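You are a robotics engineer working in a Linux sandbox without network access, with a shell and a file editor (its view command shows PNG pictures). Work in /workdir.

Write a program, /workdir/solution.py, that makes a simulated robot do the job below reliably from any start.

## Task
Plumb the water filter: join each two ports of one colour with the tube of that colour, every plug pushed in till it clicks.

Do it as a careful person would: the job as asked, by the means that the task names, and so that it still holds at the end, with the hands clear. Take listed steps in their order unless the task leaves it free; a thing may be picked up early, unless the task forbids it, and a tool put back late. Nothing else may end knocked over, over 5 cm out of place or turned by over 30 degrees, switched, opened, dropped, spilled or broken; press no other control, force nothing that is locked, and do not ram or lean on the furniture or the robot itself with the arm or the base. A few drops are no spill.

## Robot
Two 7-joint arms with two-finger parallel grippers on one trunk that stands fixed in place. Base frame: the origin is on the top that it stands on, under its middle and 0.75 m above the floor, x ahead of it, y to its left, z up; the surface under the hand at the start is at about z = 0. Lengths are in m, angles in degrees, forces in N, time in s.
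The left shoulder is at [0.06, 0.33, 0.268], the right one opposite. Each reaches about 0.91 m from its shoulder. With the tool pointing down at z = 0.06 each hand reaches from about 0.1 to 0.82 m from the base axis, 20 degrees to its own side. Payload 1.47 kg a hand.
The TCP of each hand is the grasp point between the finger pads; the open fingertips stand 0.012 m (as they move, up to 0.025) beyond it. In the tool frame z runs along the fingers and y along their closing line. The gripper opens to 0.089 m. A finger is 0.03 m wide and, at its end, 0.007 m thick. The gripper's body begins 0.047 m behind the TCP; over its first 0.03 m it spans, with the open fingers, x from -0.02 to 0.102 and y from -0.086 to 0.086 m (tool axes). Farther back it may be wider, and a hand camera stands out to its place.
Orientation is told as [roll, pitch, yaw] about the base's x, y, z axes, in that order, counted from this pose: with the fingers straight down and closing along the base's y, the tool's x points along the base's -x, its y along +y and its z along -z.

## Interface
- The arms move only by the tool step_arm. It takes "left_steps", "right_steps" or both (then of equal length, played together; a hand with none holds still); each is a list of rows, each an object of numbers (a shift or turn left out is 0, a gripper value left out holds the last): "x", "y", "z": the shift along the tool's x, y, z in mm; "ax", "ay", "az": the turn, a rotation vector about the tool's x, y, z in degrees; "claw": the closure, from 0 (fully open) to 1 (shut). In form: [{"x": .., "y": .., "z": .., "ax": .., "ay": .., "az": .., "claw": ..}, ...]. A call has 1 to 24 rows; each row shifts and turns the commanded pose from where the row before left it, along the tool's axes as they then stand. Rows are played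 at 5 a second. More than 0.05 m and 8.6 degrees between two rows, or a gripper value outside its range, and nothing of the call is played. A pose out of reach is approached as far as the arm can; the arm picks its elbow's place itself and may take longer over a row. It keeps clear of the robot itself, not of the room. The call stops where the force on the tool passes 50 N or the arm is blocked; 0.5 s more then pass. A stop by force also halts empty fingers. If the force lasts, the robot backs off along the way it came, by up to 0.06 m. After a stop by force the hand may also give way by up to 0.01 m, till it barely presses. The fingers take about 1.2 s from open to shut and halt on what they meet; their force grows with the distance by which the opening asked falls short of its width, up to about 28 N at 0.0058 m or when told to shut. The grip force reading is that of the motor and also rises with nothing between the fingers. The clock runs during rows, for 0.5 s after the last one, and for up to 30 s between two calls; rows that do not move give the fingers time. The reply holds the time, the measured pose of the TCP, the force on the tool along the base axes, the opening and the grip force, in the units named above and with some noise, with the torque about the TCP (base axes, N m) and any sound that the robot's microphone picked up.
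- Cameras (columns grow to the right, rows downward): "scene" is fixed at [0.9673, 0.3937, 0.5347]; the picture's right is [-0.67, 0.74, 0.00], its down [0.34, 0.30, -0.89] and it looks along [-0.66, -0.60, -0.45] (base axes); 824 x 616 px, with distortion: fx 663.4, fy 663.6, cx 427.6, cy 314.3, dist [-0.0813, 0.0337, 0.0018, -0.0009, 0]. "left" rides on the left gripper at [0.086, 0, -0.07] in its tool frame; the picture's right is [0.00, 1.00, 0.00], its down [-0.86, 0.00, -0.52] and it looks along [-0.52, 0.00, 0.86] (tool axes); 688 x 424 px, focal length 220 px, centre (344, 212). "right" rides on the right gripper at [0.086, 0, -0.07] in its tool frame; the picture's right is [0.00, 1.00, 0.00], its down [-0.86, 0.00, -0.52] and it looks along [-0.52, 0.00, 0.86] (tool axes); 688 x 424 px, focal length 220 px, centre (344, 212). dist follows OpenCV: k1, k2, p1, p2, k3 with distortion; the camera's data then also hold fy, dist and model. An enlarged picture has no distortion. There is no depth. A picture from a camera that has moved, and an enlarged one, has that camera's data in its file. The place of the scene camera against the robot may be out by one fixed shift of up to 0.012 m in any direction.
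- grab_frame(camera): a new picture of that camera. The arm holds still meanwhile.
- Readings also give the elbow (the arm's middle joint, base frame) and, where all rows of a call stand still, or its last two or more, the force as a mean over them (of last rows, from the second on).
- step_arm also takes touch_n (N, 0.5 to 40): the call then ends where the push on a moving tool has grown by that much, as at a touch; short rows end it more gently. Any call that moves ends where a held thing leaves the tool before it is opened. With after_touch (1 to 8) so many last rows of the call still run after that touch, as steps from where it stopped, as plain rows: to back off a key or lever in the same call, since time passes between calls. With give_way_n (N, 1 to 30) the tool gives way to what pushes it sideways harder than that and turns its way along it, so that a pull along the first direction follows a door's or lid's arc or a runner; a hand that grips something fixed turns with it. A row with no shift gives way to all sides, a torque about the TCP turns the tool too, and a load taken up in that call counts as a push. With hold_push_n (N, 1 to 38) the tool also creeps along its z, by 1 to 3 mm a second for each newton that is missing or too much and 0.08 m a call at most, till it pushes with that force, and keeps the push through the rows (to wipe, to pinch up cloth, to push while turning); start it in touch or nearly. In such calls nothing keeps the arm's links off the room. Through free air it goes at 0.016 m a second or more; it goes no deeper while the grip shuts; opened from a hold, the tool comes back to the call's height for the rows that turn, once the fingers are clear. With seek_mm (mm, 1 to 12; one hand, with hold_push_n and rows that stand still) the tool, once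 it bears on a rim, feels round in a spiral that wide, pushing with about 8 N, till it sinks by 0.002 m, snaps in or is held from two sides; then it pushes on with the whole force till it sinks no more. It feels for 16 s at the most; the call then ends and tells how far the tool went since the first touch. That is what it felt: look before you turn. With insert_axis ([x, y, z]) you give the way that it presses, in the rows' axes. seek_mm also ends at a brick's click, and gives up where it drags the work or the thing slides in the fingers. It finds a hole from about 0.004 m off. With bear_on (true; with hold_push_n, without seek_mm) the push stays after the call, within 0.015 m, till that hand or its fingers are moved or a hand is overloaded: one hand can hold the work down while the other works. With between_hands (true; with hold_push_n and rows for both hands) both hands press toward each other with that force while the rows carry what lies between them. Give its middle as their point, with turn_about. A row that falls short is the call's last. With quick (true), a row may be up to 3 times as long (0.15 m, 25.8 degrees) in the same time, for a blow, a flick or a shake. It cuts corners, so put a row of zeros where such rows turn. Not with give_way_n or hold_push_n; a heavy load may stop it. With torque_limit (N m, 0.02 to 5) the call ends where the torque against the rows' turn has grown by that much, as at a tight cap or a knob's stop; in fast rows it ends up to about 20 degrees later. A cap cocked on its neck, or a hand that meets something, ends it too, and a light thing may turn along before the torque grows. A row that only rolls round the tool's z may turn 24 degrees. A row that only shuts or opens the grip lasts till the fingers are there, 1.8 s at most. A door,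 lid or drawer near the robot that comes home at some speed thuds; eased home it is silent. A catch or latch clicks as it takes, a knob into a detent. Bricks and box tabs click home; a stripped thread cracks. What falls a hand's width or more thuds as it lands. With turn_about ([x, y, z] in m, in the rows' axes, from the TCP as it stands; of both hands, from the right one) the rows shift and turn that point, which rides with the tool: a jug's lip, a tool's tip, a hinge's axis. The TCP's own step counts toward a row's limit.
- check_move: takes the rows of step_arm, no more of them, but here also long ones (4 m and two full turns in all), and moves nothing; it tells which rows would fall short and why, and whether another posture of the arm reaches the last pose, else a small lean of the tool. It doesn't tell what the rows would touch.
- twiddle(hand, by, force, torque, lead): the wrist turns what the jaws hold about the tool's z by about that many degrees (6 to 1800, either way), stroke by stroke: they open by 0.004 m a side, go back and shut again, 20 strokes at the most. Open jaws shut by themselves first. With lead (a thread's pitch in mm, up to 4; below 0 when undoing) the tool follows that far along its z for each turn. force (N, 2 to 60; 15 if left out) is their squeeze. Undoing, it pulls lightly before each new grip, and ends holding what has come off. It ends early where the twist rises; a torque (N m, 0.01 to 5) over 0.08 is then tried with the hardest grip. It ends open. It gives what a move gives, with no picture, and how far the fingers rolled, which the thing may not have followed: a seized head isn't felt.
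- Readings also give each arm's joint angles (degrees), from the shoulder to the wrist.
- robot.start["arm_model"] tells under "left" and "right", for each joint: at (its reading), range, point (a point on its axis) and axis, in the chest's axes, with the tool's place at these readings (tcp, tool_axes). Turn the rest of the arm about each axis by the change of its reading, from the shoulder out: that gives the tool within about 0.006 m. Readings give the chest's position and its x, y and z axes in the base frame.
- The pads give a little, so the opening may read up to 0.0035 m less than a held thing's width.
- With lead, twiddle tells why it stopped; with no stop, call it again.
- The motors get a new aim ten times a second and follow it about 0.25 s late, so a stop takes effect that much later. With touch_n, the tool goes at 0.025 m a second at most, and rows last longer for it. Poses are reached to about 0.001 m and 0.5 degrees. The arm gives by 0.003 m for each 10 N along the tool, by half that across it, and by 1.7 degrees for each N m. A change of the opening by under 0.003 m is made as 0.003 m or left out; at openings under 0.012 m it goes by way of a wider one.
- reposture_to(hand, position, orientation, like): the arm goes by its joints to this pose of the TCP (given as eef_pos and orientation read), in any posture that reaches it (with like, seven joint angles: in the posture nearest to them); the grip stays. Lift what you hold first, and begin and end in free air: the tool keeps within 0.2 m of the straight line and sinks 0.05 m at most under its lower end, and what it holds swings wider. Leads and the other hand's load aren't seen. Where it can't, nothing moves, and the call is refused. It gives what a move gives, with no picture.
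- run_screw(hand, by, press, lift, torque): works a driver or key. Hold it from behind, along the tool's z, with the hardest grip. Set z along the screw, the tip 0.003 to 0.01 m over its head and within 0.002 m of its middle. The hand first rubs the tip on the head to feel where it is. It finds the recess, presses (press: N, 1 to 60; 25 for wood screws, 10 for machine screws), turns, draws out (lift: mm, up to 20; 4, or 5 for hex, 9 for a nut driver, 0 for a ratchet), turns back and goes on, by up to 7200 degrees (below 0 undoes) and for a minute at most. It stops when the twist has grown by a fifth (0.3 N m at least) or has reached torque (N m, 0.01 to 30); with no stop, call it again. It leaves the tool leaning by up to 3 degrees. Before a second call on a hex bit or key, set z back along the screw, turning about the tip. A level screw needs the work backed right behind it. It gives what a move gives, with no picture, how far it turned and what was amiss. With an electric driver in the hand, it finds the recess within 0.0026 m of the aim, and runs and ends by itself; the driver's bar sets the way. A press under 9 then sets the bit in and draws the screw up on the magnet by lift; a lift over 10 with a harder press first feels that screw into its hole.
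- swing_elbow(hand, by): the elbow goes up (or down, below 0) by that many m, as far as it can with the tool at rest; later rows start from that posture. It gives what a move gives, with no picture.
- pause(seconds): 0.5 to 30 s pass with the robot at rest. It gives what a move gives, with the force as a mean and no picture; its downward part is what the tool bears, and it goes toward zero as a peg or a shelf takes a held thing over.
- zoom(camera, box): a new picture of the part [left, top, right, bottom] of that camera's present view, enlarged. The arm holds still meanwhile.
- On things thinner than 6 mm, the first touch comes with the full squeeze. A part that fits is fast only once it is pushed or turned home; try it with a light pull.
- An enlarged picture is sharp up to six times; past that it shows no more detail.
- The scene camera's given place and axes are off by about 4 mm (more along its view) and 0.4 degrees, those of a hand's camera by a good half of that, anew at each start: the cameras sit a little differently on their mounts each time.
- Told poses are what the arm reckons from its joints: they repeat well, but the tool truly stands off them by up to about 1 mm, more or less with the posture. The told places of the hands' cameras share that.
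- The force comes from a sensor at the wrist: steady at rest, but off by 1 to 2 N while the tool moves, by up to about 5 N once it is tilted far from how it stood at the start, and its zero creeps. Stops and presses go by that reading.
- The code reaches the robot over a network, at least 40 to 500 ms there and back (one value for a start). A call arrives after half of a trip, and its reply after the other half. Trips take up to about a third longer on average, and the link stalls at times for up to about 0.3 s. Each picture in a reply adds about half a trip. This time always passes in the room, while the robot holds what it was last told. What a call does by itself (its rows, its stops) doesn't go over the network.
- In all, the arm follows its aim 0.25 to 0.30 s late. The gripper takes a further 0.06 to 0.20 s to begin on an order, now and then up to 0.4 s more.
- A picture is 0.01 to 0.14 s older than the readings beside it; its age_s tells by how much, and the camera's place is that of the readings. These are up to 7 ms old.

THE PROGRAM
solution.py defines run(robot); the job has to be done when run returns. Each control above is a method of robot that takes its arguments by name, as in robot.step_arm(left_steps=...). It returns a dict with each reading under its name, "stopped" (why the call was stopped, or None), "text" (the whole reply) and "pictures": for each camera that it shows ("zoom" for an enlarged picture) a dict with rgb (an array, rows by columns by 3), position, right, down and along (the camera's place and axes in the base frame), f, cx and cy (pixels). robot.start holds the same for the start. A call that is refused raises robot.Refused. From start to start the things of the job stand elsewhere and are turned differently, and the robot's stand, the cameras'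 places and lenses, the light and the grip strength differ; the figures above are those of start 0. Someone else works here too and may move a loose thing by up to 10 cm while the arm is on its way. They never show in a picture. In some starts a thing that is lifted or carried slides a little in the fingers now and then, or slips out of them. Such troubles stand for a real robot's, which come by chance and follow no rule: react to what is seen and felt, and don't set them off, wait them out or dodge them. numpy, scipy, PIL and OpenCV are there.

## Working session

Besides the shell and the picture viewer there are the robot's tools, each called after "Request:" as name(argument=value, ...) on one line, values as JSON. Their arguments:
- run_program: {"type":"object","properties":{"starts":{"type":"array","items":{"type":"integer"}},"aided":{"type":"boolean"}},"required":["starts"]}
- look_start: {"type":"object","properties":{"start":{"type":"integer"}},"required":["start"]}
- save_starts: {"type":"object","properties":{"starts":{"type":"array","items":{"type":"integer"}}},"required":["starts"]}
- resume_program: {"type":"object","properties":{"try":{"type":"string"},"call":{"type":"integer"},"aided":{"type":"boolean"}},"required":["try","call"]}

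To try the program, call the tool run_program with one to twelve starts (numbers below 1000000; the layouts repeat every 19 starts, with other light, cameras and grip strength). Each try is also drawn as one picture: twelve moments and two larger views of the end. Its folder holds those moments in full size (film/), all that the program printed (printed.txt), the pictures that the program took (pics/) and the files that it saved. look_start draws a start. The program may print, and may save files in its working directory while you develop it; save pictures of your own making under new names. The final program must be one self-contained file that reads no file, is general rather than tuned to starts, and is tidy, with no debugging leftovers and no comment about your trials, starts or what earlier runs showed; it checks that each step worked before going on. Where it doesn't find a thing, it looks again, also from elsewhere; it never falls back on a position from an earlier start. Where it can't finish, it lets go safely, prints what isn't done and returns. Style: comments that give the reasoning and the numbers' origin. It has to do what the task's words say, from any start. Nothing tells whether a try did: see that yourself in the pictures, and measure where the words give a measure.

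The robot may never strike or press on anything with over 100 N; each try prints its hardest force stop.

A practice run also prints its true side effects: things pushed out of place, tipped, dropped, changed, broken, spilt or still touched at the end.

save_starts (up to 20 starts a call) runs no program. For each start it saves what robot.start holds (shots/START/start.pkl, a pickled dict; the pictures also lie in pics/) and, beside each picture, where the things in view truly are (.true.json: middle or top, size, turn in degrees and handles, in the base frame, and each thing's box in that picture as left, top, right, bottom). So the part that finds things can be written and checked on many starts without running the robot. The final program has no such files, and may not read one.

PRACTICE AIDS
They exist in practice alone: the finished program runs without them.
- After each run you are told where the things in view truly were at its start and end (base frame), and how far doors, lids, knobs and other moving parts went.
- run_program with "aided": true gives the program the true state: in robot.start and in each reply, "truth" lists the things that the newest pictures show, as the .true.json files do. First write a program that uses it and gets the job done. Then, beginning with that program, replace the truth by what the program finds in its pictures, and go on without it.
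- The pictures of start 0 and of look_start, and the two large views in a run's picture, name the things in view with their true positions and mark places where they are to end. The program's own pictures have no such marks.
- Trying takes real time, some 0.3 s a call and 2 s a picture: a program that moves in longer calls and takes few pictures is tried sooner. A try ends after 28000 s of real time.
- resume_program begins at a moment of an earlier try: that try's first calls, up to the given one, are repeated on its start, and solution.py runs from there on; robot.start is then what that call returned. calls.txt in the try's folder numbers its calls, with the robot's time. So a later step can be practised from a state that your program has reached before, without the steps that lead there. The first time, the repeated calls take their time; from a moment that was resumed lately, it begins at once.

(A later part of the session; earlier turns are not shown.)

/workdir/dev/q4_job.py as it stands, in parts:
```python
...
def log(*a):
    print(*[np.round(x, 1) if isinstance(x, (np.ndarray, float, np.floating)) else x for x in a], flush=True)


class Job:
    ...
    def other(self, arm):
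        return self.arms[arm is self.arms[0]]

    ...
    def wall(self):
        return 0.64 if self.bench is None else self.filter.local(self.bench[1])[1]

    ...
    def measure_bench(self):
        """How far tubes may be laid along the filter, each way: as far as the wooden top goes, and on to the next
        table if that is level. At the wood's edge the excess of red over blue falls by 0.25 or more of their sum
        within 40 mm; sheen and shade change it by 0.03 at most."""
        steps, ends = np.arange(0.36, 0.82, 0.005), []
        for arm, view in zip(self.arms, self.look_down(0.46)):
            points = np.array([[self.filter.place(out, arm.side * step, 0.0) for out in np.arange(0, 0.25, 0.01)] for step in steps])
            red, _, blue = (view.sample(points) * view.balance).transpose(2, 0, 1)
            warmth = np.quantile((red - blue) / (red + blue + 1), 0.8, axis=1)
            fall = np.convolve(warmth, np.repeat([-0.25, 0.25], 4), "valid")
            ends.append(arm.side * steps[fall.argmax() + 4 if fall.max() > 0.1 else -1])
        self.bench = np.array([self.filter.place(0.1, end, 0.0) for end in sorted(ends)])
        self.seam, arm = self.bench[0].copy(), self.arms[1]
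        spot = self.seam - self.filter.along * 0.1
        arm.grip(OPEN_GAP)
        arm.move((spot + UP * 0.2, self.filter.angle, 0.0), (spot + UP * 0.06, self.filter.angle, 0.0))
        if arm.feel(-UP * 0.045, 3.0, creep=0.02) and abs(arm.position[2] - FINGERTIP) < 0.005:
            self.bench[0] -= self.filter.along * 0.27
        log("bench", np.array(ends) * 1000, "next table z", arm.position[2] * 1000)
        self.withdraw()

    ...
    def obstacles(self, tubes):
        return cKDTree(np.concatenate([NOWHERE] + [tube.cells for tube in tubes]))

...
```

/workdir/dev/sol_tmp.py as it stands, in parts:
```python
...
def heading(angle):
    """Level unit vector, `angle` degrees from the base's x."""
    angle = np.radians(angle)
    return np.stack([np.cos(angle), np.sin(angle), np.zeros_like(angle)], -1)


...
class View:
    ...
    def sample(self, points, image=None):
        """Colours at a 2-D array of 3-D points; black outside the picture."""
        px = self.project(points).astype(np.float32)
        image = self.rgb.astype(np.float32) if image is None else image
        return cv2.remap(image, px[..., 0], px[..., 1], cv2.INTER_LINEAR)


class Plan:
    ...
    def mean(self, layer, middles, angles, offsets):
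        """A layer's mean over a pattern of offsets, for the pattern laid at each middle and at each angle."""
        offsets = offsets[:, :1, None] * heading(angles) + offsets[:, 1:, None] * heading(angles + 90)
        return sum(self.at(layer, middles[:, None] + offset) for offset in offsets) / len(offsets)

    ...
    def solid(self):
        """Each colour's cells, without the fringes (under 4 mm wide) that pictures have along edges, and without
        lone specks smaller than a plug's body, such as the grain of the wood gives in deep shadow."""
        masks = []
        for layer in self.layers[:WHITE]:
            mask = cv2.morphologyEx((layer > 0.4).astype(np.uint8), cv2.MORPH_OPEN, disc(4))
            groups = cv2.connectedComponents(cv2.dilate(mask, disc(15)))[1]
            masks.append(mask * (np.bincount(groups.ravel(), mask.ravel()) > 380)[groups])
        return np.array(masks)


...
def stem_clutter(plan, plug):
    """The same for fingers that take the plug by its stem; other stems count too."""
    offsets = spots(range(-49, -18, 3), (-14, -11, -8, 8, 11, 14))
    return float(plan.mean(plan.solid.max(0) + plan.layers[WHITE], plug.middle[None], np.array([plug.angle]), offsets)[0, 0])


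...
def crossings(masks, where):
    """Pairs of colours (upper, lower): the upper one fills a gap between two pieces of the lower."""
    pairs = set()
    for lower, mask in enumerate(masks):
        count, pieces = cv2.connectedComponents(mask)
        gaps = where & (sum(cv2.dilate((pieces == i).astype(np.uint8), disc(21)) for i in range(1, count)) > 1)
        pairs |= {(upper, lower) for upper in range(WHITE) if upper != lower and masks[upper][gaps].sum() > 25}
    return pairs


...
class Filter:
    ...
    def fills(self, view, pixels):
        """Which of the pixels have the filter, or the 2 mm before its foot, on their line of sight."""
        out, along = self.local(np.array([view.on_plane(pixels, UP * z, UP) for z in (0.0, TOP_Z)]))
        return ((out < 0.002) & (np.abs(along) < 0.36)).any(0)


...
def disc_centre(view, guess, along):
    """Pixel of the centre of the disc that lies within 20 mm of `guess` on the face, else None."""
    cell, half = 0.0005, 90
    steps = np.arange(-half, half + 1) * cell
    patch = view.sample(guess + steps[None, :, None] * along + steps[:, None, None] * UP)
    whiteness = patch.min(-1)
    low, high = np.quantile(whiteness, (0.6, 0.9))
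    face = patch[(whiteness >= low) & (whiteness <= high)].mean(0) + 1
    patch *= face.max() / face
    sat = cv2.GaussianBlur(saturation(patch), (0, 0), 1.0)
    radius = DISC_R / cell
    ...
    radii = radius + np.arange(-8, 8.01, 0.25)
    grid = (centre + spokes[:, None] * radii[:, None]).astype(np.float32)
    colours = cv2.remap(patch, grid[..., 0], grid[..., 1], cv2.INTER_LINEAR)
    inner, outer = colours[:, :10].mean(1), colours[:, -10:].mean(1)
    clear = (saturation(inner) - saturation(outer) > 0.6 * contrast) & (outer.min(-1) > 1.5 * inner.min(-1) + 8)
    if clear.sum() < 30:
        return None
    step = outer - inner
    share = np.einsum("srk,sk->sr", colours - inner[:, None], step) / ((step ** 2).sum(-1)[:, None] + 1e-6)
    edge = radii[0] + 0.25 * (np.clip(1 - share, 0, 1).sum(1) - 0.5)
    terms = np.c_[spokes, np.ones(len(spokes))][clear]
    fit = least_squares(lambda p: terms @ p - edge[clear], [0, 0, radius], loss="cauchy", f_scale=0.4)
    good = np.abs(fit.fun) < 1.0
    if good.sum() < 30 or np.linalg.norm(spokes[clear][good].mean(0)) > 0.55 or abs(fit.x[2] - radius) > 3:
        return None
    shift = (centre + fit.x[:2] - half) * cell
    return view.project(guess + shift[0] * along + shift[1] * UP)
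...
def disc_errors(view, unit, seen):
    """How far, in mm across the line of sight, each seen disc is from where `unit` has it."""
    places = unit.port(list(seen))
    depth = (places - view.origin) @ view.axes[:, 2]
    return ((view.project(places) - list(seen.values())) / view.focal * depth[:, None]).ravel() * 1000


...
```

```bash
cd /workdir && mkdir -p dev/v23 && cp dev/q?_*.py dev/v23/ && cat > dev/q1_see.py <<'EOF'
"""Plumbs the water filter: six coloured tubes, twelve push-fit plugs.

The job goes in rounds. Each round begins with empty hands and a fresh survey through the hands' cameras, and then
handles one thing: a plug goes into its port, or a tube that is in the way is laid aside. So a slip, or a thing that
someone has moved, costs one round and no more. A plug counts as joined once its click has been heard; at the end
all plugs are looked at from close by, and any whose stem still shows is pushed again.

Units are m, degrees and N. Places on the bench are mostly given as (out, along): from the middle of the row of
ports, out of the filter's face and along it to the robot's left.
"""

from functools import cached_property, lru_cache
from itertools import permutations

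import cv2
import numpy as np
from scipy.optimize import least_squares, linear_sum_assignment
from scipy.sparse.csgraph import dijkstra
from scipy.spatial import cKDTree
from scipy.spatial.transform import Rotation

# The filter, as measured on it: one row of ports, each in a coloured disc, on a white face that looks away from
# the robot. Where it stands, and which port has which colour, is read from the pictures.
PORTS = 12
PORT_PITCH = 0.058
PORT_Z, TOP_Z = 0.041, 0.081
HALF_LENGTH = 0.36
DISC_R = 0.017

# A plug from its tip back, as (length, radius): a white stem, then body, collar and tube in the tube's colour.
STEM, STEM_R = 0.015, 0.00315
BODY, BODY_R = 0.028, 0.007
COLLAR, COLLAR_R = 0.006, 0.0045
TUBE_R = 0.0028
# The same as cylinders (from, to, radius) along the plug's axis, counted from the middle of its body.
PARTS = ((-BODY / 2 - STEM, -BODY / 2, STEM_R), (-BODY / 2, BODY / 2, BODY_R),
         (BODY / 2, BODY / 2 + COLLAR, COLLAR_R), (BODY / 2, BODY / 2 + 0.03, TUBE_R))
REST_Z = 0.0068  # the axis of a plug that lies on a flat of its six-sided body
ARC_Z = 0.034  # a joined tube is stiff enough to sag only 7 mm from its ports

# The bench's wood in neutral light, as shares of red, green and blue. It serves as the white balance.
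WOOD = np.array([0.425, 0.333, 0.242], np.float32)
WOOD_HUE = 28.5
# The paints' hues after that balance. Orange and yellow lie on either side of the wood.
HUES = {"red": (-22, 8.5), "orange": (8.5, WOOD_HUE), "yellow": (WOOD_HUE, 70), "green": (85, 175),
        "blue": (203, 243), "purple": (250, 310)}
COLOURS = list(HUES)
WHITE = len(COLOURS)  # the index of the label for white, after those of the paints

UP = np.array([0.0, 0.0, 1.0])


def heading(angle):
    """Level unit vector, `angle` degrees from the base's x."""
    angle = np.radians(angle)
    return np.stack([np.cos(angle), np.sin(angle), np.zeros_like(angle)], -1)


def angle_of(vector):
    return float(np.degrees(np.arctan2(vector[1], vector[0])))


def wrap(angle):
    return (angle + 180.0) % 360.0 - 180.0


def ramp(x, low, high):
    """A soft threshold: 0 at `low`, 1 at `high`."""
    return np.clip((x - low) / (high - low), 0, 1)


def disc(size):
    return cv2.getStructuringElement(cv2.MORPH_ELLIPSE, (size, size))


def spots(along, across):
    """A grid of level offsets, from mm along and across a thing."""
    return np.array([(a, b) for a in along for b in across]) / 1000


class Plug:
    """The pose of a plug's body, or of a piece of tube. `angle` and `pitch` point from the tip to the tube."""

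    def __init__(self, colour, middle, angle, pitch=0.0, score=0.0):
        self.colour, self.middle, self.angle, self.pitch, self.score = colour, np.array(middle), angle, pitch, score
        # A survey adds: how much lies beside its body, beside its stem and over it (0 to 1), and its side of the U.
        self.clutter = self.stem_clutter = self.roofed = self.side = 0.0

    @property
    def back(self):
        return heading(self.angle) * np.cos(np.radians(self.pitch)) + UP * np.sin(np.radians(self.pitch))

    @property
    def tip(self):
        return self.middle - self.back * (BODY / 2 + STEM)


class Filter:
    """The filter's pose: the middle of its row of ports, and the way that its face looks."""

    def __init__(self, x, y, angle, z=PORT_Z):
        self.middle, self.angle = np.array([x, y, z]), angle
        self.out, self.along = heading(angle), heading(angle + 90)

    def port(self, index):
        return self.middle + port_along(np.asarray(index))[..., None] * self.along

    def place(self, out, along, z):
        return (self.middle + out * self.out + along * self.along) * [1, 1, 0] + z * UP

    def local(self, point):
        return (point - self.middle) @ self.out, (point - self.middle) @ self.along

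    def flat(self, points):
        return np.stack(self.local(points), -1)

    def fills(self, view, pixels):
        """Which of the pixels have the filter, or the 2 mm before its foot, on their line of sight."""
        out, along = self.local(np.array([view.on_plane(pixels, UP * z, UP) for z in (0.0, TOP_Z)]))
        return ((out < 0.002) & (np.abs(along) < HALF_LENGTH)).any(0)


def port_along(port):
    return (port - (PORTS - 1) / 2) * PORT_PITCH


# ---------------------------------------------------------------------------------------------------------------------
# Pictures


def saturation(rgb):
    """The 12 grey levels in the divisor keep the grain of dark places from counting as colour."""
    top = rgb.max(-1)
    return (top - rgb.min(-1)) / (top + 12.0)


def wood_balance(rgb):
    """Gains that give the brown pixels of a picture the wood's own colour."""
    pixels = cv2.blur(rgb, (5, 5))[::5, ::5].reshape(-1, 3).astype(np.float32)
    red, green, blue = pixels.T
    brown = pixels[(red > 30) & (red > 1.1 * green) & (green > 1.15 * blue)]
    return WOOD / np.median(brown / brown.sum(1, keepdims=True), 0) if len(brown) > 200 else np.ones(3, np.float32)


class View:
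    """A picture, its camera, and one soft label (0 to 1) a pixel for each paint and for white."""

    def __init__(self, picture, fix=np.zeros(6), balance=None):
        self.picture = picture
        self.rgb = np.asarray(picture["rgb"])
        self.told = np.array([picture["right"], picture["down"], picture["along"]], float).T
        self.focal = np.array([picture["f"], picture.get("fy", picture["f"])], float)
        self.centre = np.array([picture["cx"], picture["cy"]], float) - 0.5  # indices name the pixels' middles
        self.dist = np.array(picture["dist"], float) if "dist" in picture else None
        self.balance = wood_balance(self.rgb) if balance is None else balance
        self.correct(fix)
        self.labels = self.classify()

    def correct(self, fix):
        """Applies the camera's error on its mount: a shift and a rotation vector, in its own axes."""
        self.origin = np.array(self.picture["position"], float) + self.told @ fix[:3]
        self.axes = self.told @ Rotation.from_rotvec(fix[3:]).as_matrix()

    def classify(self):
        rgb = cv2.GaussianBlur(self.rgb.astype(np.float32), (0, 0), 0.8) * self.balance
        sat = saturation(rgb)
        hue = (cv2.cvtColor(rgb / 255, cv2.COLOR_RGB2HSV)[..., 0] + 35) % 360 - 35  # red in one piece, about 0
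        # The cameras compress their highlights, which turns a strong colour by a degree for each 30 grey levels.
        hue -= ramp(sat, 0.45, 0.65) * (rgb.max(-1) - 140) / 30
        # Brightness is judged against the median over 30 mm, which is twice the width of a plug.
        window = min(2 * int(0.015 * self.focal[0] / self.origin[2]) + 3, 255)

        def contrast(channel):
            return channel / (cv2.medianBlur(np.clip(channel, 0, 255).astype(np.uint8), window) + 8.0)

        # The wood's grain keeps its tint within about 3.5; a paint lies beyond that, or is much brighter.
        tint, light = (hue - WOOD_HUE) * sat, contrast(rgb.max(-1))
        not_wood = np.maximum(ramp(tint, -3.3, -5.5) + ramp(tint, 3.5, 6),
                              ramp(light, 1.3, 1.55) * ramp(np.abs(tint), 1, 2))
        # The shade between two plugs takes on their hue, but it is dull (0.3) where their own dark faces are not (0.6).
        not_wood *= 1 - ramp(light, 0.75, 0.55) * ramp(sat, 0.48, 0.38)
        vivid = ramp(sat, 0.22, 0.34) * ramp(rgb.max(-1), 10, 20) * not_wood
        outside = np.array([np.abs(wrap(hue - (low + high) / 2)) - (high - low) / 2 for low, high in HUES.values()])
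        paints = vivid * ramp(outside, 2, -2)
        # A face that glints is pale and off in hue. It counts as paint where that paint lies on both sides of it.
        bar = np.ones((1, window // 3 | 1), np.uint8)
        glints = np.array([cv2.morphologyEx(paint, cv2.MORPH_CLOSE, bar) - paint for paint in paints])
        glints *= not_wood * ramp(sat, 0.58, 0.48) * ramp(sat, 0.08, 0.14) * ramp(outside, 30, 20)
        white = ramp(contrast(rgb.min(-1)), 1.1, 1.4) * ramp(sat, 0.4, 0.28)
        return np.stack([*(paints * (1 - glints.max(0) + glints) + glints), white]).astype(np.float32)

    def project(self, points):
        local = (np.asarray(points) - self.origin) @ self.axes
        xy = local[..., :2] / np.maximum(local[..., 2:], 1e-3)
        if self.dist is not None:
            k1, k2, p1, p2, _ = self.dist
            xy = np.clip(xy, -1.2, 1.2)  # far outside the picture the polynomial would fold back into it
            x, y = xy[..., 0], xy[..., 1]
            r2 = x * x + y * y
            gain = 1 + k1 * r2 + k2 * r2 * r2
            xy = np.stack([x * gain + 2 * p1 * x * y + p2 * (r2 + 2 * x * x),
                           y * gain + 2 * p2 * x * y + p1 * (r2 + 2 * y * y)], -1)
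        return xy * self.focal + self.centre

    def on_plane(self, pixels, point, normal):
        """Where the pixels' lines of sight meet a plane. For the hands' cameras, which have no distortion."""
        xy = (np.asarray(pixels, float) - self.centre) / self.focal
        rays = np.concatenate([xy, np.ones_like(xy[..., :1])], -1) @ self.axes.T
        return self.origin + rays * (((point - self.origin) @ normal) / (rays @ normal))[..., None]

    def sample(self, points, image=None):
        """Colours at a 2-D array of 3-D points; black outside the picture."""
        pixels = self.project(points).astype(np.float32)
        image = self.rgb.astype(np.float32) if image is None else image
        return cv2.remap(image, pixels[..., 0], pixels[..., 1], cv2.INTER_LINEAR)


class Plan:
    """The views' mean labels, laid out on a level plane. The `raised` colours are taken at a joined tube's height."""

    def __init__(self, views, height, low, high, cell=0.001, raised=()):
        self.low, self.cell = np.array(low[:2]), cell
        x, y = np.meshgrid(np.arange(low[0], high[0], cell), np.arange(low[1], high[1], cell), indexing="ij")
        self.points = np.stack([x, y, np.full_like(x, height)], -1)
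        self.layers = 0
        for view in views:
            pixels = [view.project(self.points + UP * lift).astype(np.float32) for lift in (0, ARC_Z - height)]
            self.layers += np.stack([cv2.remap(layer, pixels[index in raised], None, cv2.INTER_LINEAR)
                                     for index, layer in enumerate(view.labels)]) / len(views)

    def at(self, layer, points):
        cells = np.rint((points[..., :2] - self.low) / self.cell).astype(int)
        cells = np.clip(cells, 0, np.array(layer.shape) - 1)
        return layer[cells[..., 0], cells[..., 1]]

    def mean(self, layer, middles, angles, offsets):
        """A layer's mean over a pattern of offsets, for the pattern laid at each middle and at each angle."""
        offsets = offsets[:, :1, None] * heading(angles) + offsets[:, 1:, None] * heading(angles + 90)
        return sum(self.at(layer, middles[:, None] + offset) for offset in offsets) / len(offsets)

    def around(self, layer, plug, offsets):
        return float(self.mean(layer, plug.middle[None], np.array([plug.angle]), offsets)[0, 0])

    @cached_property
    def solid(self):
        """Each colour's cells, without the fringes (under 4 mm wide) that pictures have along edges, and without
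        lone specks smaller than a plug's body (14 x 28 mm), such as the grain of the wood gives in deep shadow."""
        masks = []
        for layer in self.layers[:WHITE]:
            mask = cv2.morphologyEx((layer > 0.4).astype(np.uint8), cv2.MORPH_OPEN, disc(4))
            groups = cv2.connectedComponents(cv2.dilate(mask, disc(15)))[1]
            masks.append(mask * (np.bincount(groups.ravel(), mask.ravel()) > 380)[groups])
        return np.array(masks)


# ---------------------------------------------------------------------------------------------------------------------
# Finding plugs and tubes


def find_plugs(plan, colour):
    """Up to four likely plugs. A plug in plain view scores near 1, a bend or crossing of tubes about 0.6."""
    paint, white = plan.layers[colour], plan.layers[WHITE]
    thick = cv2.GaussianBlur(paint, (0, 0), 0.004 / plan.cell)
    middles = plan.points[::2, ::2][thick[::2, ::2] > 0.5]
    if not len(middles):
        return []
    paint, white = (cv2.GaussianBlur(layer, (0, 0), 1.0) for layer in (paint, white))
    angles = np.arange(-180, 180, 5.0)

    def mean(layer, offsets):
        return plan.mean(layer, middles, angles, offsets)

    # The patterns follow the plug's sizes: paint on the body and behind it, none beside it, white before it.
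    body = mean(paint, spots((-12, -6, 0, 6, 12), (-5, 0, 5)))
    beside = mean(paint, np.r_[spots((-10, 0, 10), (-11, 11)), spots((-19, 25), (-6.5, 6.5))])
    tube = mean(paint, spots((19, 26, 33), (0,)))
    stem = mean(white, spots((-19, -22, -25), (0,))) - mean(white, np.r_[spots((-22,), (-7, 7)), spots((-35,), (0,))])
    score = 0.55 * body - 0.2 * beside + 0.15 * tube + 0.3 * np.maximum(stem, 0)
    stems = middles[:, None] - heading(angles) * (BODY + STEM) / 2
    plugs = []
    while len(plugs) < 4 and score.max() > 0.5:
        index, turn = np.unravel_index(score.argmax(), score.shape)
        plug = Plug(colour, middles[index], angles[turn], score=float(score.max()))
        plugs.append(plug)
        # The next one may share neither its stem nor its body.
        score[np.linalg.norm(stems - stems[index, turn], axis=-1) < 0.009] = 0
        offset = middles - plug.middle
        score[(np.abs(offset @ plug.back) < 0.024) & (np.abs(offset @ heading(plug.angle + 90)) < 0.006)] = 0
    return plugs


def clutter(plan, plug):
    """The share of the ground under the two open fingers (30 x 7 mm each) that tubes and plugs take up."""
    offsets = spots(range(-10, 21, 3), (-19, -16.5, -14, -11.5, 11.5, 14, 16.5, 19))
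    return plan.around(plan.solid.max(0), plug, offsets)


def stem_clutter(plan, plug):
    """The same for fingers that take the plug by its stem; other stems count too."""
    offsets = spots(range(-49, -18, 3), (-14, -11, -8, 8, 11, 14))
    return plan.around(plan.solid.max(0) + plan.layers[WHITE], plug, offsets)


def find_stretch(plan, colour, near, avoid=()):
    """A straight piece of the tube with room for the fingers, as close to `near` as may be; or None."""
    paint = plan.layers[colour]
    middles = plan.points[::2, ::2][paint[::2, ::2] > 0.7]
    if not len(middles):
        return None
    angles = np.arange(-90, 90, 7.5)
    line = plan.mean(paint, middles, angles, spots((-12, -6, 0, 6, 12), (-1.5, 1.5)))
    beside = plan.mean(plan.solid.max(0), middles, angles, spots(range(-16, 17, 4), (-15, -11, -7, 7, 11, 15)))
    score = line - 5 * beside - 2 * np.linalg.norm((middles - near)[:, :2], axis=1)[:, None]
    for point in avoid:
        score[np.linalg.norm((middles - point)[:, :2], axis=1) < 0.015] -= 0.15
    index, turn = np.unravel_index(score.argmax(), score.shape)
    return Plug(colour, middles[index], angles[turn], score=float(score.max()))


def crossings(masks, where):
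    """Pairs of colours (upper, lower): the upper one fills a gap between two pieces of the lower.
    A tube and its shade, crossing at a slant, cut a gap of up to 23 mm."""
    pairs = set()
    for lower, mask in enumerate(masks):
        count, pieces = cv2.connectedComponents(mask)
        gaps = where & (sum(cv2.dilate((pieces == i).astype(np.uint8), disc(23)) for i in range(1, count)) > 1)
        pairs |= {(upper, lower) for upper in range(WHITE) if upper != lower and masks[upper][gaps].sum() > 25}
    return pairs


def coverage(view, plug, part, pixels, soft):
    """How far (0 to 1) the pixels lie within the outline of one of the PARTS, with an edge `soft` pixels wide."""
    start, end, radius = part
    side = heading(plug.angle + 90)
    ring = radius * heading(np.arange(0.0, 360, 22.5))[:, :2] @ np.array([side, np.cross(plug.back, side)])
    corners = view.project(np.concatenate([plug.middle + plug.back * station + ring for station in (start, end)]))
    hull = corners[cv2.convexHull(corners.astype(np.float32), returnPoints=False)[:, 0]]
    edges = np.roll(hull, -1, 0) - hull
    normals = edges[:, ::-1] * [1, -1] / np.linalg.norm(edges, axis=1, keepdims=True)
    return ramp(((hull * normals).sum(1) - pixels @ normals.T).min(1), -soft, soft)


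def fit_plug(views, guess, unit):
    """The plug's pose to about half a mm: its outline is fitted to the labels of two close views, coarse to fine.
    Pixels of other paints, or with the filter behind them, tell nothing and are left out."""
    def build(p):
        return Plug(guess.colour, guess.middle + p[:3] / 1000, guess.angle + p[3], guess.pitch + p[4])

    def residuals(p, samples):
        plug = build(p)
        lowest = min(plug.tip[2] - STEM_R, plug.middle[2] - BODY / 2 * abs(plug.back[2]) - BODY_R + 0.001)
        errors = [[plug.pitch / 15, min(lowest, 0) / 0.0003]]  # it lies about level, and not inside the bench
        for view, pixels, soft, paint, white, weight in samples:
            stem, *rest = (coverage(view, plug, part, pixels, soft) for part in PARTS)
            painted = np.max(rest, 0)
            errors += [(painted - paint) * weight, (stem * (1 - painted) - white) * weight]
        return np.concatenate(errors)

    def sample(view, plug, blur):
        scale = view.focal[0] / ((plug.middle - view.origin) @ view.axes[:, 2])
        reach = np.arange(-0.045, 0.045, blur) * scale
        pixels = (view.project(plug.middle) + np.stack(np.meshgrid(reach, reach), -1)).reshape(-1, 2)
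        near = np.max([coverage(view, plug, part, pixels, 4 * blur * scale) for part in PARTS[:3]], 0) > 0
        pixels = pixels[near & (pixels > 0).all(1) & (pixels < np.array(view.rgb.shape[1::-1]) - 1).all(1)]
        pixels = np.rint(pixels[~unit.fills(view, pixels)])
        column, row = pixels.astype(int).T
        known = 1 - np.clip(view.labels[:WHITE].sum(0) - view.labels[plug.colour], 0, 1)
        paint, white, known = (cv2.GaussianBlur(layer, (0, 0), blur * scale * 0.7)[row, column]
                               for layer in (view.labels[plug.colour], view.labels[WHITE], known))
        return view, pixels, 1.3 * blur * scale, paint, white, known * blur / 0.001

    p = np.zeros(5)  # the shift in mm, then the turn and the pitch
    for blur in (0.002, 0.001, 0.0005):
        p = least_squares(residuals, p, args=([sample(view, build(p), blur) for view in views],),
                          x_scale=[1, 1, 1, 3, 3], ftol=1e-3, xtol=1e-3, max_nfev=25).x
    return build(p)


def find_tip(view, plug):
    """Shift of the stem's tip, across the line of sight, from where `plug` has it; and how well it matched (to 1).
    The pattern is a band 1.6 mm wide inside the tip's outline less one outside it."""
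    scale = view.focal[0] / ((plug.tip - view.origin) @ view.axes[:, 2])
    half, search = int(0.008 * scale), int(0.009 * scale)
    centre = np.rint(view.project(plug.tip)).astype(int)
    steps = np.arange(-half, half + 1)
    pixels = (centre + np.stack(np.meshgrid(steps, steps), -1)).reshape(-1, 2)
    band = coverage(view, plug, PARTS[0], pixels, 0.0016 * scale)
    front = (pixels - centre) @ (view.project(plug.tip) - view.project(plug.middle)) > 0
    inside, outside = (band > 0.5) & (band < 1) & front, (band < 0.5) & (band > 0) & front
    kernel = (inside / inside.sum() - outside / outside.sum()).reshape(len(steps), -1).astype(np.float32)
    white = cv2.morphologyEx(view.labels[WHITE], cv2.MORPH_OPEN, disc(int(0.002 * scale) | 1))
    patch = cv2.getRectSubPix(white, (2 * (half + search) + 1,) * 2, tuple(map(float, centre)))
    _, match, _, corner = cv2.minMaxLoc(cv2.matchTemplate(patch, kernel, cv2.TM_CCORR))
    return view.axes[:, :2] @ (np.array(corner) - search) / scale, match


# ---------------------------------------------------------------------------------------------------------------------
# Finding the ports


def match_filter(views, colours=None):
    """The filter to a few mm, or None: a row of twelve spots of paint at the ports' height with none between them,
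    searched over the part of the bench where the arms could work at it."""
    plans = [Plan([view], PORT_Z, (0.0, -0.8), (0.7, 0.8), 0.002) for view in views]
    layers = np.max([plan.layers[:WHITE] for plan in plans], 0)
    layers = np.array([cv2.GaussianBlur(layer, (0, 0), 3) for layer in layers])
    anything = layers.sum(0)
    middles = plans[0].points[75:250:2, 225:575:2]  # x from 0.15 to 0.5, y within 0.35
    best = 0.0, None
    for angle in np.arange(-30, 30.1, 1.0):
        row = Filter(0, 0, angle)
        score = sum(plans[0].at(anything if colours is None else layers[colours[i]], middles + row.port(i))
                    - 0.5 * plans[0].at(anything, middles + row.port(i + 0.5)) for i in range(PORTS)) / PORTS
        if score.max() > best[0]:
            best = score.max(), Filter(*middles[np.unravel_index(score.argmax(), score.shape)][:2], angle)
    return best[1] if best[0] > 0.3 else None


def disc_colours(view, unit):
    """For each port, each paint's share of a ring between its hole and its disc's rim."""
    ring = 0.011 * heading(np.arange(0.0, 360, 30))[:, :2] @ np.array([unit.along, UP])
    points = unit.port(np.arange(PORTS))[:, None] + ring
    return np.array([view.sample(points, layer).mean(1) for layer in view.labels[:WHITE]]).T


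def read_colours(views, unit):
    """The colour of each port, such that every colour has two."""
    votes = sum(disc_colours(view, unit) for view in views)
    _, slots = linear_sum_assignment(-np.repeat(votes, 2, axis=1))
    return slots // 2


def disc_centre(view, guess, along):
    """Pixel of the centre of the disc that lies within 20 mm of `guess` on the face, else None.
    It is found from the rim, since a plug or a finger may hide the middle."""
    cell, half = 0.0005, 90
    steps = np.arange(-half, half + 1) * cell
    patch = view.sample(guess + steps[None, :, None] * along + steps[:, None, None] * UP)
    # The face is lit by the wood before it and looks brown; it is made white again.
    whiteness = patch.min(-1)
    low, high = np.quantile(whiteness, (0.6, 0.9))
    face = patch[(whiteness >= low) & (whiteness <= high)].mean(0) + 1
    patch *= face.max() / face
    # Roughly: a ring of paint just inside the rim, and of white just outside it.
    radius = DISC_R / cell
    r = np.hypot(*np.mgrid[-44:45, -44:45])
    inside, outside = (r > radius - 9) & (r < radius - 2), (r > radius + 2) & (r < radius + 9)
    kernel = (inside / inside.sum() - outside / outside.sum()).astype(np.float32)
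    response = cv2.matchTemplate(cv2.GaussianBlur(saturation(patch), (0, 0), 1.0), kernel, cv2.TM_CCORR)
    _, contrast, _, corner = cv2.minMaxLoc(response)
    if contrast < 0.15:
        return None
    # Finely: the edge along 72 spokes, and a circle through those that cross from paint to white.
    centre = np.array(corner) + 44.0
    spokes = heading(np.arange(0.0, 360, 5))[:, :2]
    radii = radius + np.arange(-8, 8.01, 0.25)
    grid = (centre + spokes[:, None] * radii[:, None]).astype(np.float32)
    colours = cv2.remap(patch, grid[..., 0], grid[..., 1], cv2.INTER_LINEAR)
    inner, outer = colours[:, :10].mean(1), colours[:, -10:].mean(1)
    clear = (saturation(inner) - saturation(outer) > 0.6 * contrast) & (outer.min(-1) > 1.5 * inner.min(-1) + 8)
    if clear.sum() < 30:
        return None
    step = outer - inner
    share = np.einsum("srk,sk->sr", colours - inner[:, None], step) / ((step ** 2).sum(-1)[:, None] + 1e-6)
    edge = radii[0] + 0.25 * (np.clip(1 - share, 0, 1).sum(1) - 0.5)
    terms = np.c_[spokes, np.ones(len(spokes))][clear]
    fit = least_squares(lambda p: terms @ p - edge[clear], [0, 0, radius], loss="cauchy", f_scale=0.4)
    # A centre is only as good as its spokes: enough of them, not all on one side, and of the right length.
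    good = np.abs(fit.fun) < 1.0
    if good.sum() < 30 or np.linalg.norm(spokes[clear][good].mean(0)) > 0.55 or abs(fit.x[2] - radius) > 3:
        return None
    shift = (centre + fit.x[:2] - half) * cell
    return view.project(guess + shift[0] * along + shift[1] * UP)


def see_ports(view, unit, colours):
    """{port: pixel} of the discs that this view shows in their own colours and within 70 degrees of face-on."""
    seen = {}
    shares = disc_colours(view, unit)
    for port in range(PORTS):
        ray = view.origin - unit.port(port)
        if shares[port, colours[port]] > 0.25 and ray @ unit.out > 0.35 * np.linalg.norm(ray):
            pixel = disc_centre(view, unit.port(port), unit.along)
            if pixel is not None:
                seen[port] = pixel
    return seen


def disc_errors(view, unit, seen):
    """How far, in mm across the line of sight, each seen disc is from where `unit` has it."""
    places = unit.port(list(seen))
    depth = (places - view.origin) @ view.axes[:, 2]
    return ((view.project(places) - list(seen.values())) / view.focal * depth[:, None]).ravel() * 1000


def plug_in_port(view, unit, port, colour):
    """Whether a plug's rear shows in its colour where it stands when home. Were the port empty, these lines of
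    sight would end on the white face under the disc. Of each row the best counts, for the body's faces glint."""
    offsets = spots((18, 22, 26, 30), (-4, 0, 4)).reshape(4, 3, 2) @ np.array([unit.out, unit.along])
    return view.sample(unit.port(port) + offsets, view.labels[colour]).max(1).mean() > 0.25


def stem_shows(view, unit, port):
    """Until the latch takes, 5 mm of white stem show between body and disc. Seen from above, that spot has about
    0.4 of the disc's saturation; over a plug that is home it stays above 0.8."""
    offsets = spots(range(-6, 9), range(-5, 6)).reshape(15, 11, 2) @ np.array([unit.out, unit.along])
    patch = view.sample(unit.port(port) + offsets + UP * STEM_R) * view.balance
    sat = saturation(cv2.GaussianBlur(patch, (0, 0), 0.8))
    log("   over", port, 100 * sat[5:12, 3:8].min() / np.median(sat[1:5]))
    return sat[5:12, 3:8].min() < 0.62 * np.median(sat[1:5])
EOF
cat > dev/q2_arm.py <<'EOF'


# ---------------------------------------------------------------------------------------------------------------------
# The arms

FULL_GAP = 0.0889
ROWS_A_CALL, ROW_STEP, ROW_TURN = 24, 0.048, 8.0  # just within step_arm's limits of 0.05 m and 8.6 degrees


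class Blocked(Exception):
    """A move ended short of its goal."""


def tool_axes(angle, lean):
    """Fingers down, the camera's side towards `angle`, the wrist leaning that way by `lean`."""
    return Rotation.from_euler("yz", [lean, angle], degrees=True).as_matrix() @ np.diag([1.0, -1.0, -1.0])


class Arm:
    """One arm. A pose is (position, angle, lean). The angle isn't wrapped: it follows the wrist's last joint, so
    that the hand always turns back the way it came and never runs into that joint's stop."""

    def __init__(self, rig, name):
        self.rig, self.robot, self.state, self.name = rig, rig.robot, rig.state, name
        self.side = 1 if name == "left" else -1
        model = self.state["arm_model"][name]
        self.shoulder = np.array(model["point"][0], float) + self.state["chest position"]
        self.fix, self.balance = np.zeros(6), None  # its camera's error on the mount, and its white balance
        self.angle = self.bearing(self.position) + np.sign(model["axis"][6][2]) * self.read("joint angles")[6]
        self.adopt_measured_pose()

    def read(self, key):
        return np.array(self.state[f"{self.name}_{key}"], float)

    @property
    def position(self):
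        return self.read("eef_pos")

    @property
    def axes(self):
        turn = Rotation.from_euler("xyz", self.read("orientation"), degrees=True)
        return turn.as_matrix() @ np.diag([-1.0, 1.0, -1.0])

    @property
    def gap(self):
        return float(self.read("finger_gap"))

    @property
    def force(self):
        return self.read("mean force" if f"{self.name}_mean force" in self.state else "ft_force")

    def bearing(self, point):
        return angle_of(point - self.shoulder)

    def adopt_measured_pose(self):
        """After a stop, the robot counts its next rows from where the tool stands."""
        self.aim, self.aim_axes = self.position, self.axes
        self.angle += wrap(angle_of(self.aim_axes[:, 0]) - self.angle)
        self.lean = float(np.degrees(np.arcsin(-self.aim_axes[2, 0])))

    def rows(self, path, step=ROW_STEP, turn=ROW_TURN):
        """Rows that take the commanded pose through a list of poses."""
        rows, last, point, axes = [], np.r_[self.aim, self.angle, self.lean], self.aim, self.aim_axes
        for waypoint in path:
            goal = np.hstack(waypoint)
            count = np.ceil(max(np.linalg.norm((goal - last)[:3]) / step, np.linalg.norm((goal - last)[3:]) / turn))
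            for pose in np.linspace(last, goal, max(int(count), 1) + 1)[1:]:
                shift = axes.T @ (pose[:3] - point) * 1000
                spin = Rotation.from_matrix(axes.T @ tool_axes(*pose[3:])).as_rotvec(degrees=True)
                rows.append(dict(zip(("x", "y", "z", "ax", "ay", "az"), map(float, [*shift, *spin]))))
                point, axes = pose[:3], tool_axes(*pose[3:])
            last = goal
        return rows

    def plan(self, path, step=ROW_STEP):
        """The same for rows that are about to be played: the commanded pose moves on to the path's end."""
        rows = self.rows(path, step)
        self.aim, self.angle, self.lean = path[-1]
        self.aim_axes = tool_axes(self.angle, self.lean)
        return rows

    def reaches(self, *path):
        reply = self.robot.check_move(**{f"{self.name}_steps": self.rows(path, 0.2, 45.0)})
        return "short" not in reply["text"]

    def shifted(self, shift):
        return self.aim + shift, self.angle, self.lean

    def move(self, *path, step=ROW_STEP, within=0.006):
        self.rig.move({self: path}, step, within)

    def glide(self, position, angle, lean, step=0.03):
        """A straight move that starts and ends softly, so that a hanging tube hardly swings."""
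        start, goal = np.r_[self.aim, self.angle, self.lean], np.r_[position, angle, lean]
        count = int(np.pi / 2 * max(np.linalg.norm((goal - start)[:3]) / step, abs(goal[3] - start[3]) / 6)) + 2
        poses = start + (goal - start) * (1 - np.cos(np.linspace(0, np.pi, count + 1)[1:, None])) / 2
        self.move(*[(pose[:3], pose[3], pose[4]) for pose in poses])

    def feel(self, shift, force, step=0.004, creep=0.0):
        """A guarded straight move; True if it ended at a touch. A stop comes 0.25 s late, so the last `creep` m,
        where something hard is due, go at 7.5 mm/s: 2 mm of overrun, or 7 N."""
        near, goal = self.shifted(shift * (1 - creep / np.linalg.norm(shift))), self.shifted(shift)
        return not self.rig.play({self: self.plan([near], step) + self.plan([goal], 0.0015)}, touch_n=force)

    def lean_on(self, shift):
        """A small step while in contact; gives the force on the tool once it stands still."""
        if not self.rig.play({self: self.plan([self.shifted(shift)]) + [{}, {}]}) and not self.rig.false_alarm():
            raise Blocked(self.state["stopped"])
        return self.force

    def relax(self):
        """Takes the strain out of an arm that presses, so that it doesn't jump when it lets go."""
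        if np.linalg.norm(self.force) > 4:
            self.lean_on(self.position - self.aim)

    def grip(self, gap):
        """A stop halts the fingers half way, so then the order is given once more."""
        for _ in range(2):
            if self.rig.play({self: [{"claw": float(1 - gap / FULL_GAP)}]}):
                break

    def set_upright(self):
        """Over many moves the elbow wanders sideways, where it would meet the wall. It stands out farthest with the
        hand before the shoulder, so there it is raised again once the third joint is 15 degrees (0.05 m) off."""
        log("   posture", self.name, self.read("joint angles"), self.read("elbow") * 1000)
        if abs(self.position[1] - self.shoulder[1]) < 0.16 and abs(self.read("joint angles")[2]) > 15:
            self.rig.call("swing_elbow", hand=self.name, by=0.1)
            self.rig.adopt_measured_poses()
            log("   upright", self.name, self.read("joint angles"), self.read("elbow") * 1000, self.state["stopped"])

    def look(self, box=None):
        reply = self.robot.zoom(camera=self.name, box=list(box)) if box else self.robot.grab_frame(camera=self.name)
        return View(next(iter(reply["pictures"].values())), self.fix, self.balance)


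class Rig:
    """Both arms and their latest readings."""

    def __init__(self, robot):
        self.robot, self.state = robot, dict(robot.start)
        self.arms = [Arm(self, name) for name in ("left", "right")]

    def call(self, control, **arguments):
        reply = getattr(self.robot, control)(**arguments)
        self.state.clear()
        self.state.update(reply)
        for arm in self.arms: arm.back = min(getattr(arm, "back", 9), arm.read("elbow")[0])  #dev
        self.wide = max(getattr(self, "wide", 0), self.arms[0].read("elbow")[1])  #dev

    def adopt_measured_poses(self):
        for arm in self.arms:
            arm.adopt_measured_pose()

    def play(self, rows, **options):
        """Plays each arm's rows, in as many calls as that takes; False if a call was stopped."""
        count = max(map(len, rows.values()))
        for first in range(0, count, ROWS_A_CALL):
            last = min(first + ROWS_A_CALL, count)
            steps = {f"{arm.name}_steps": (own + [{}] * count)[first:last] for arm, own in rows.items()}
            self.call("step_arm", **steps, **options)
            if self.state["stopped"]:
                if "changed by" not in self.state["stopped"]: log("   STOP", self.state["stopped"], [(a.name, a.position * 1000, a.force) for a in rows])  #dev
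                self.adopt_measured_poses()
                return False
        return True

    def false_alarm(self):
        """Whether the last stop was for a thing that left open fingers, which had only been touching it."""
        return any(f"({arm.name} hand): the held thing left" in self.state["stopped"] and arm.gap > 0.018
                   for arm in self.arms)

    def move(self, paths, step=ROW_STEP, within=0.006):
        """Moves through free air. Rows are relative, so a tenth of a degree in the reckoned axes grows into mm over
        a long way: each move is therefore reckoned from the measured end of the last, and repeated if it is off.
        Poses are reached to 1 mm; an arm that is 6 mm off is still on its way, held up or at the end of its reach."""
        for _ in range(3):
            if not self.play({arm: arm.plan(path, step) + [{}] for arm, path in paths.items()}):
                if self.false_alarm():
                    continue
                raise Blocked(self.state["stopped"])
            short = [arm for arm in paths if np.linalg.norm(arm.position - arm.aim) > 0.006]
            if short:
                log("   short", [(arm.name, np.round((arm.position - arm.aim) * 1000), arm.force) for arm in short])
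                if any(np.linalg.norm(arm.force) > 6 for arm in short):  # the sensor alone is off by up to 5 N
                    raise Blocked("something is in the way")
                self.play({arm: [{}, {}] for arm in short})
            for arm in paths:
                if np.linalg.norm(arm.position - arm.aim) > 0.006:
                    arm.adopt_measured_pose()
                arm.aim = arm.position
            paths = {arm: path[-1:] for arm, path in paths.items()
                     if np.linalg.norm(arm.position - path[-1][0]) > within}
            if not paths:
                return
        if any(np.linalg.norm(arm.position - path[-1][0]) > 0.006 for arm, path in paths.items()):
            raise Blocked("the pose is out of reach")
EOF
cat > dev/q3_plan.py <<'EOF'


# ---------------------------------------------------------------------------------------------------------------------
# The order of work
#
# Joined tubes hang in arcs before the ports and cross each other, and the fingers can't reach down between them.
# So loose tubes are cleared from under an arc before it is made, and while a tube's first plug goes in, its second
# is set down where no arc lies over it.

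TRAIL = 0.072  # a tube is a springy U: lifted by one plug, it sets the other down this far to the side
# (out, aside of the first plug's port) at which the second plug stays put; from elsewhere the tube springs back.
LANDINGS = ((0.05, 0.1), (0.056, 0.115), (0.042, 0.085), (0.068, 0.13), (0.03, 0.056), (0.078, 0.145), (0.085, 0.162))
NOWHERE = np.array([[9.0, 9.0]])  # keeps a set of obstacles from being empty


def arc(port, mate):
    """Points (out, along) of a joined tube. Tubes of 0.33 m stand out 0.135 m in a pointed arch between ports
    four apart and 0.175 m in a square U between neighbours."""
    half = abs(port_along(mate) - port_along(port)) / 2
    depth = np.sqrt(max(0.141 ** 2 - (0.85 * half) ** 2, 0.05 ** 2))
    out = (BODY + COLLAR + depth) * np.sin(np.linspace(0, np.pi / 2, 60))
    width = half * np.sqrt(1 - ramp(out - BODY - COLLAR, 0, depth) ** (2 * PORT_PITCH / half))
    return np.concatenate([np.c_[out, port_along((port + mate) / 2) + side * width] for side in (-1, 1)])


def footprint(spot, skew=0.0):
    """Points (out, along) on the axis of a plug that lies at `spot`, over the width of the fingers."""
    return np.array(spot) + np.array([[-0.012], [0.005], [0.022]]) * heading(skew)[:2]


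def crowding(obstacles, points):
    """From 0 where the fingers have room at these points to 1 where they have none. Open for a plug, they stand
    0.018 m out at their tips and 0.03 m at an arc's height."""
    return float(ramp(obstacles.query(points)[0].min(), 0.045, 0.02))


def splay(aside):
    """The turn of a half-joined tube's free plug that lies this far aside of the joined one: square at the U's own
    width, and 25 degrees off at 0.1 m."""
    return -550 * (aside - np.copysign(0.055, aside))


def landings(port, mate, obstacles):
    """[(crowding, (out, along))], the best first: places for a tube's second plug to wait while its first is in
    `port`. It hangs tip down at first, and touches the bench 0.03 m farther out than where the hand comes down."""
    way, options = np.sign(mate - port), []
    for out, aside in LANDINGS:
        along = port_along(port) + way * aside
        points = np.r_[footprint((out, along), splay(way * aside)), [[max(out, 0.06) + 0.03, along]]]
        options.append((crowding(obstacles, points) + 0.01 * len(options), (out, along)))
    return sorted(options)


class Tube:
    """One tube as a survey shows it: its free plugs, its cells (out, along), and the tubes that it lies under."""

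    def __init__(self, colour, ports, joined):
        self.colour, self.ports = colour, ports
        self.open = [port for port in ports if port not in joined]
        self.plugs, self.cells, self.under = [], np.empty((0, 2)), set()

    def mate(self, port):
        return sum(self.ports) - port

    @property
    def anchor(self):
        """Where along the filter a half-joined tube is held."""
        return port_along(self.mate(self.open[0]))

    def port_for(self, plug):
        """The plug on the left of the U goes to the left port, so that the tube ends without a twist."""
        return self.open[-1] if plug.side > 0 else self.open[0]

    def lies_in(self, low, high, near=-np.inf, far=0.18):
        """Whether more than a few mm of it (8 cells of 2 x 2 mm) lie in that box, by default as far out as an arc."""
        return ((self.cells > (near, low)) & (self.cells < (far, high))).all(1).sum() > 8

    def free_end(self):
        """The cell that lies farthest, going along the tube, from its joined plug or else from its far bend.
        Steps of 18 mm bridge the places where another tube hides it."""
        start = (0.0, self.anchor) if len(self.open) == 1 else self.cells[self.cells[:, 0].argmax()]
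        tree = cKDTree(self.cells)
        way = dijkstra(tree.sparse_distance_matrix(tree, 0.018).tocsr(), indices=tree.query(start)[1])
        return self.cells[np.nan_to_num(way, posinf=0.0).argmax()]

    def blocks(self, tube, zone):
        return self is not tube and (self in tube.under or self.lies_in(*zone))


def best_order(tubes, handicap):
    """[(tube, its first port, its zone)] for the loose tubes, such that few have to be moved aside (0.25 each)
    and each second plug can wait clear of the tubes joined before it (up to 1 where it can't). The zone is the
    stretch along the filter that has to be free for it. Six tubes have 720 orders, few enough to try them all."""
    loose = [tube for tube in tubes if len(tube.open) == 2 and len(tube.cells)]

    @lru_cache(None)
    def option(tube, port, done):
        arcs = cKDTree(np.concatenate([NOWHERE] + [arc(*other.ports) for other in done]))
        cost, spot = landings(port, tube.mate(port), arcs)[0]
        ends = *map(port_along, tube.ports), spot[1]
        zone = min(ends) - 0.028, max(ends) + 0.028
        return cost + handicap[port], zone, frozenset(other for other in loose if other.blocks(tube, zone)) - done

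    best = np.inf, []
    for order in permutations(loose):
        total, steps, done, moved = 0.0, [], frozenset(tube for tube in tubes if len(tube.open) < 2), set()
        for tube in order:
            options = {port: option(tube, port, done) for port in tube.ports}
            cost, port = min((cost + 0.25 * len(blockers - moved), port)
                             for port, (cost, _, blockers) in options.items())
            total += cost * (1.1 - 0.02 * len(steps))  # of equal orders, the one that begins easily
            steps.append((tube, port, options[port][1]))
            done, moved = done | {tube}, moved | options[port][2]
        if total < best[0]:
            best = total, steps
    return best[1]
EOF
sed -n '/def take_stretch/,/def advance/p' dev/q4_job.py
```

```text
    def take_stretch(self, tube, near):
        """Closes the fingers on the tube itself, near that point; gives the arm and the piece that it holds."""
        plan = min(self.plans, key=lambda plan: abs(plan.points[..., 1].mean() - near[1]))
        stretch = find_stretch(plan, tube.colour, near, [other.middle for other in self.failures])
        if stretch is None:
            raise Retry(f"the {COLOURS[tube.colour]} tube is not seen")
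        self.failures.append(stretch)
        stretch.angle += 180 * (stretch.back @ (stretch.middle - near) < 0)
        arms = sorted(self.arms, key=lambda arm: np.linalg.norm(stretch.middle - arm.shoulder))
        ways = ((arm, self.approach(arm, stretch, turn, self.grasp_pose)) for turn in (0, 180) for arm in arms
                if self.covers(arm, stretch.middle, LOW_REACH + 0.04))
        arm, angle = next((way for way in ways if way[1] is not None), (None, None))
        if arm is None:
            raise Retry("that piece of the tube can't be reached")
        log(">> tug", self.tell(stretch), arm.name)
        views = self.close_views(arm, stretch, angle)
        plans = (self.table_plan(views, z, stretch.middle - 0.04, stretch.middle + 0.04) for z in np.arange(TUBE_R, 0.045, 0.004))
        seen = max(filter(None, (find_stretch(plan, tube.colour, stretch.middle) for plan in plans)),
                   key=lambda piece: piece.score, default=None)
        if seen is None:
            raise Retry("the tube is no longer where it was seen")
        log("   close", self.tell(seen), "z", seen.middle[2] * 1000)
        height = max(seen.middle[2] - 0.012, 0.0) + FINGERTIP + 0.001
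        self.pinch(arm, (seen.middle * [1, 1, 0] + UP * height, angle + wrap(2 * (seen.angle - angle)) / 2, 0.0), 0.016)
        self.failures.pop()
        return arm, seen

    def tug(self, tube):
        """Moves a tube by the tube itself when the fingers can't get at a plug."""
        unit = self.filter
        plug = min(tube.plugs, key=self.difficulty, default=None)
        if plug:
            near = plug.middle
        elif len(tube.cells):
            near = unit.place(*tube.free_end(), 0.0)
        else:
            raise Retry(f"the {COLOURS[tube.colour]} tube is not seen")
        arm, piece = self.take_stretch(tube, near)
        if len(tube.open) == 2:
            out, along = self.resting_place(arm, tube, plug.side if plug else 1)[1]
            self.lift(arm, LOW_Z)
            log("   shift to", out * 1000, along * 1000)
            self.set_aside(arm, tube, (min(out + np.linalg.norm(piece.middle - near), 0.18), along))
        else:
            self.drag(arm, tube, piece, min(np.linalg.norm((piece.middle - near)[:2]), 0.1))

    def drag(self, arm, tube, piece, behind):
        """Pulls the free plug of a half-joined tube, held `behind` m behind it, along the table to a waiting place.
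        From anywhere else the tube would spring back. The pull stays well under the 9 N that a latch holds."""
        unit, obstacles, options = self.filter, self.others(tube), []
        for cost, (out, along) in self.waiting_places(tube):
            skew = splay(along - port_along(tube.mate(tube.open[0])))
            goal = np.array([out + 0.01, along]) + behind * heading(skew)[:2]
            options.append((cost + crowding(obstacles, np.linspace(unit.flat(piece.middle), goal, 6)[2:]), along, skew, goal))
        cost, along, skew, goal = min(options, key=lambda option: option[0])
        self.rests.append((tube.colour, along))
        turn = np.clip(wrap(2 * (unit.angle + skew - piece.angle)) / 2, -30, 30)
        log("   shift to", along * 1000, goal * 1000, "turn", turn, "cost", cost * 100)
        arm.move(arm.shifted(UP * 0.004))
        self.rig.play({arm: arm.plan([(unit.place(*goal, arm.aim[2]), arm.angle + turn, 0.0)], 0.004)}, touch_n=5.0)
        arm.feel(UP * (FINGERTIP + 0.001 - arm.aim[2]), 3.0, creep=0.003)
        arm.grip(OPEN_GAP)

    def advance(self):
```

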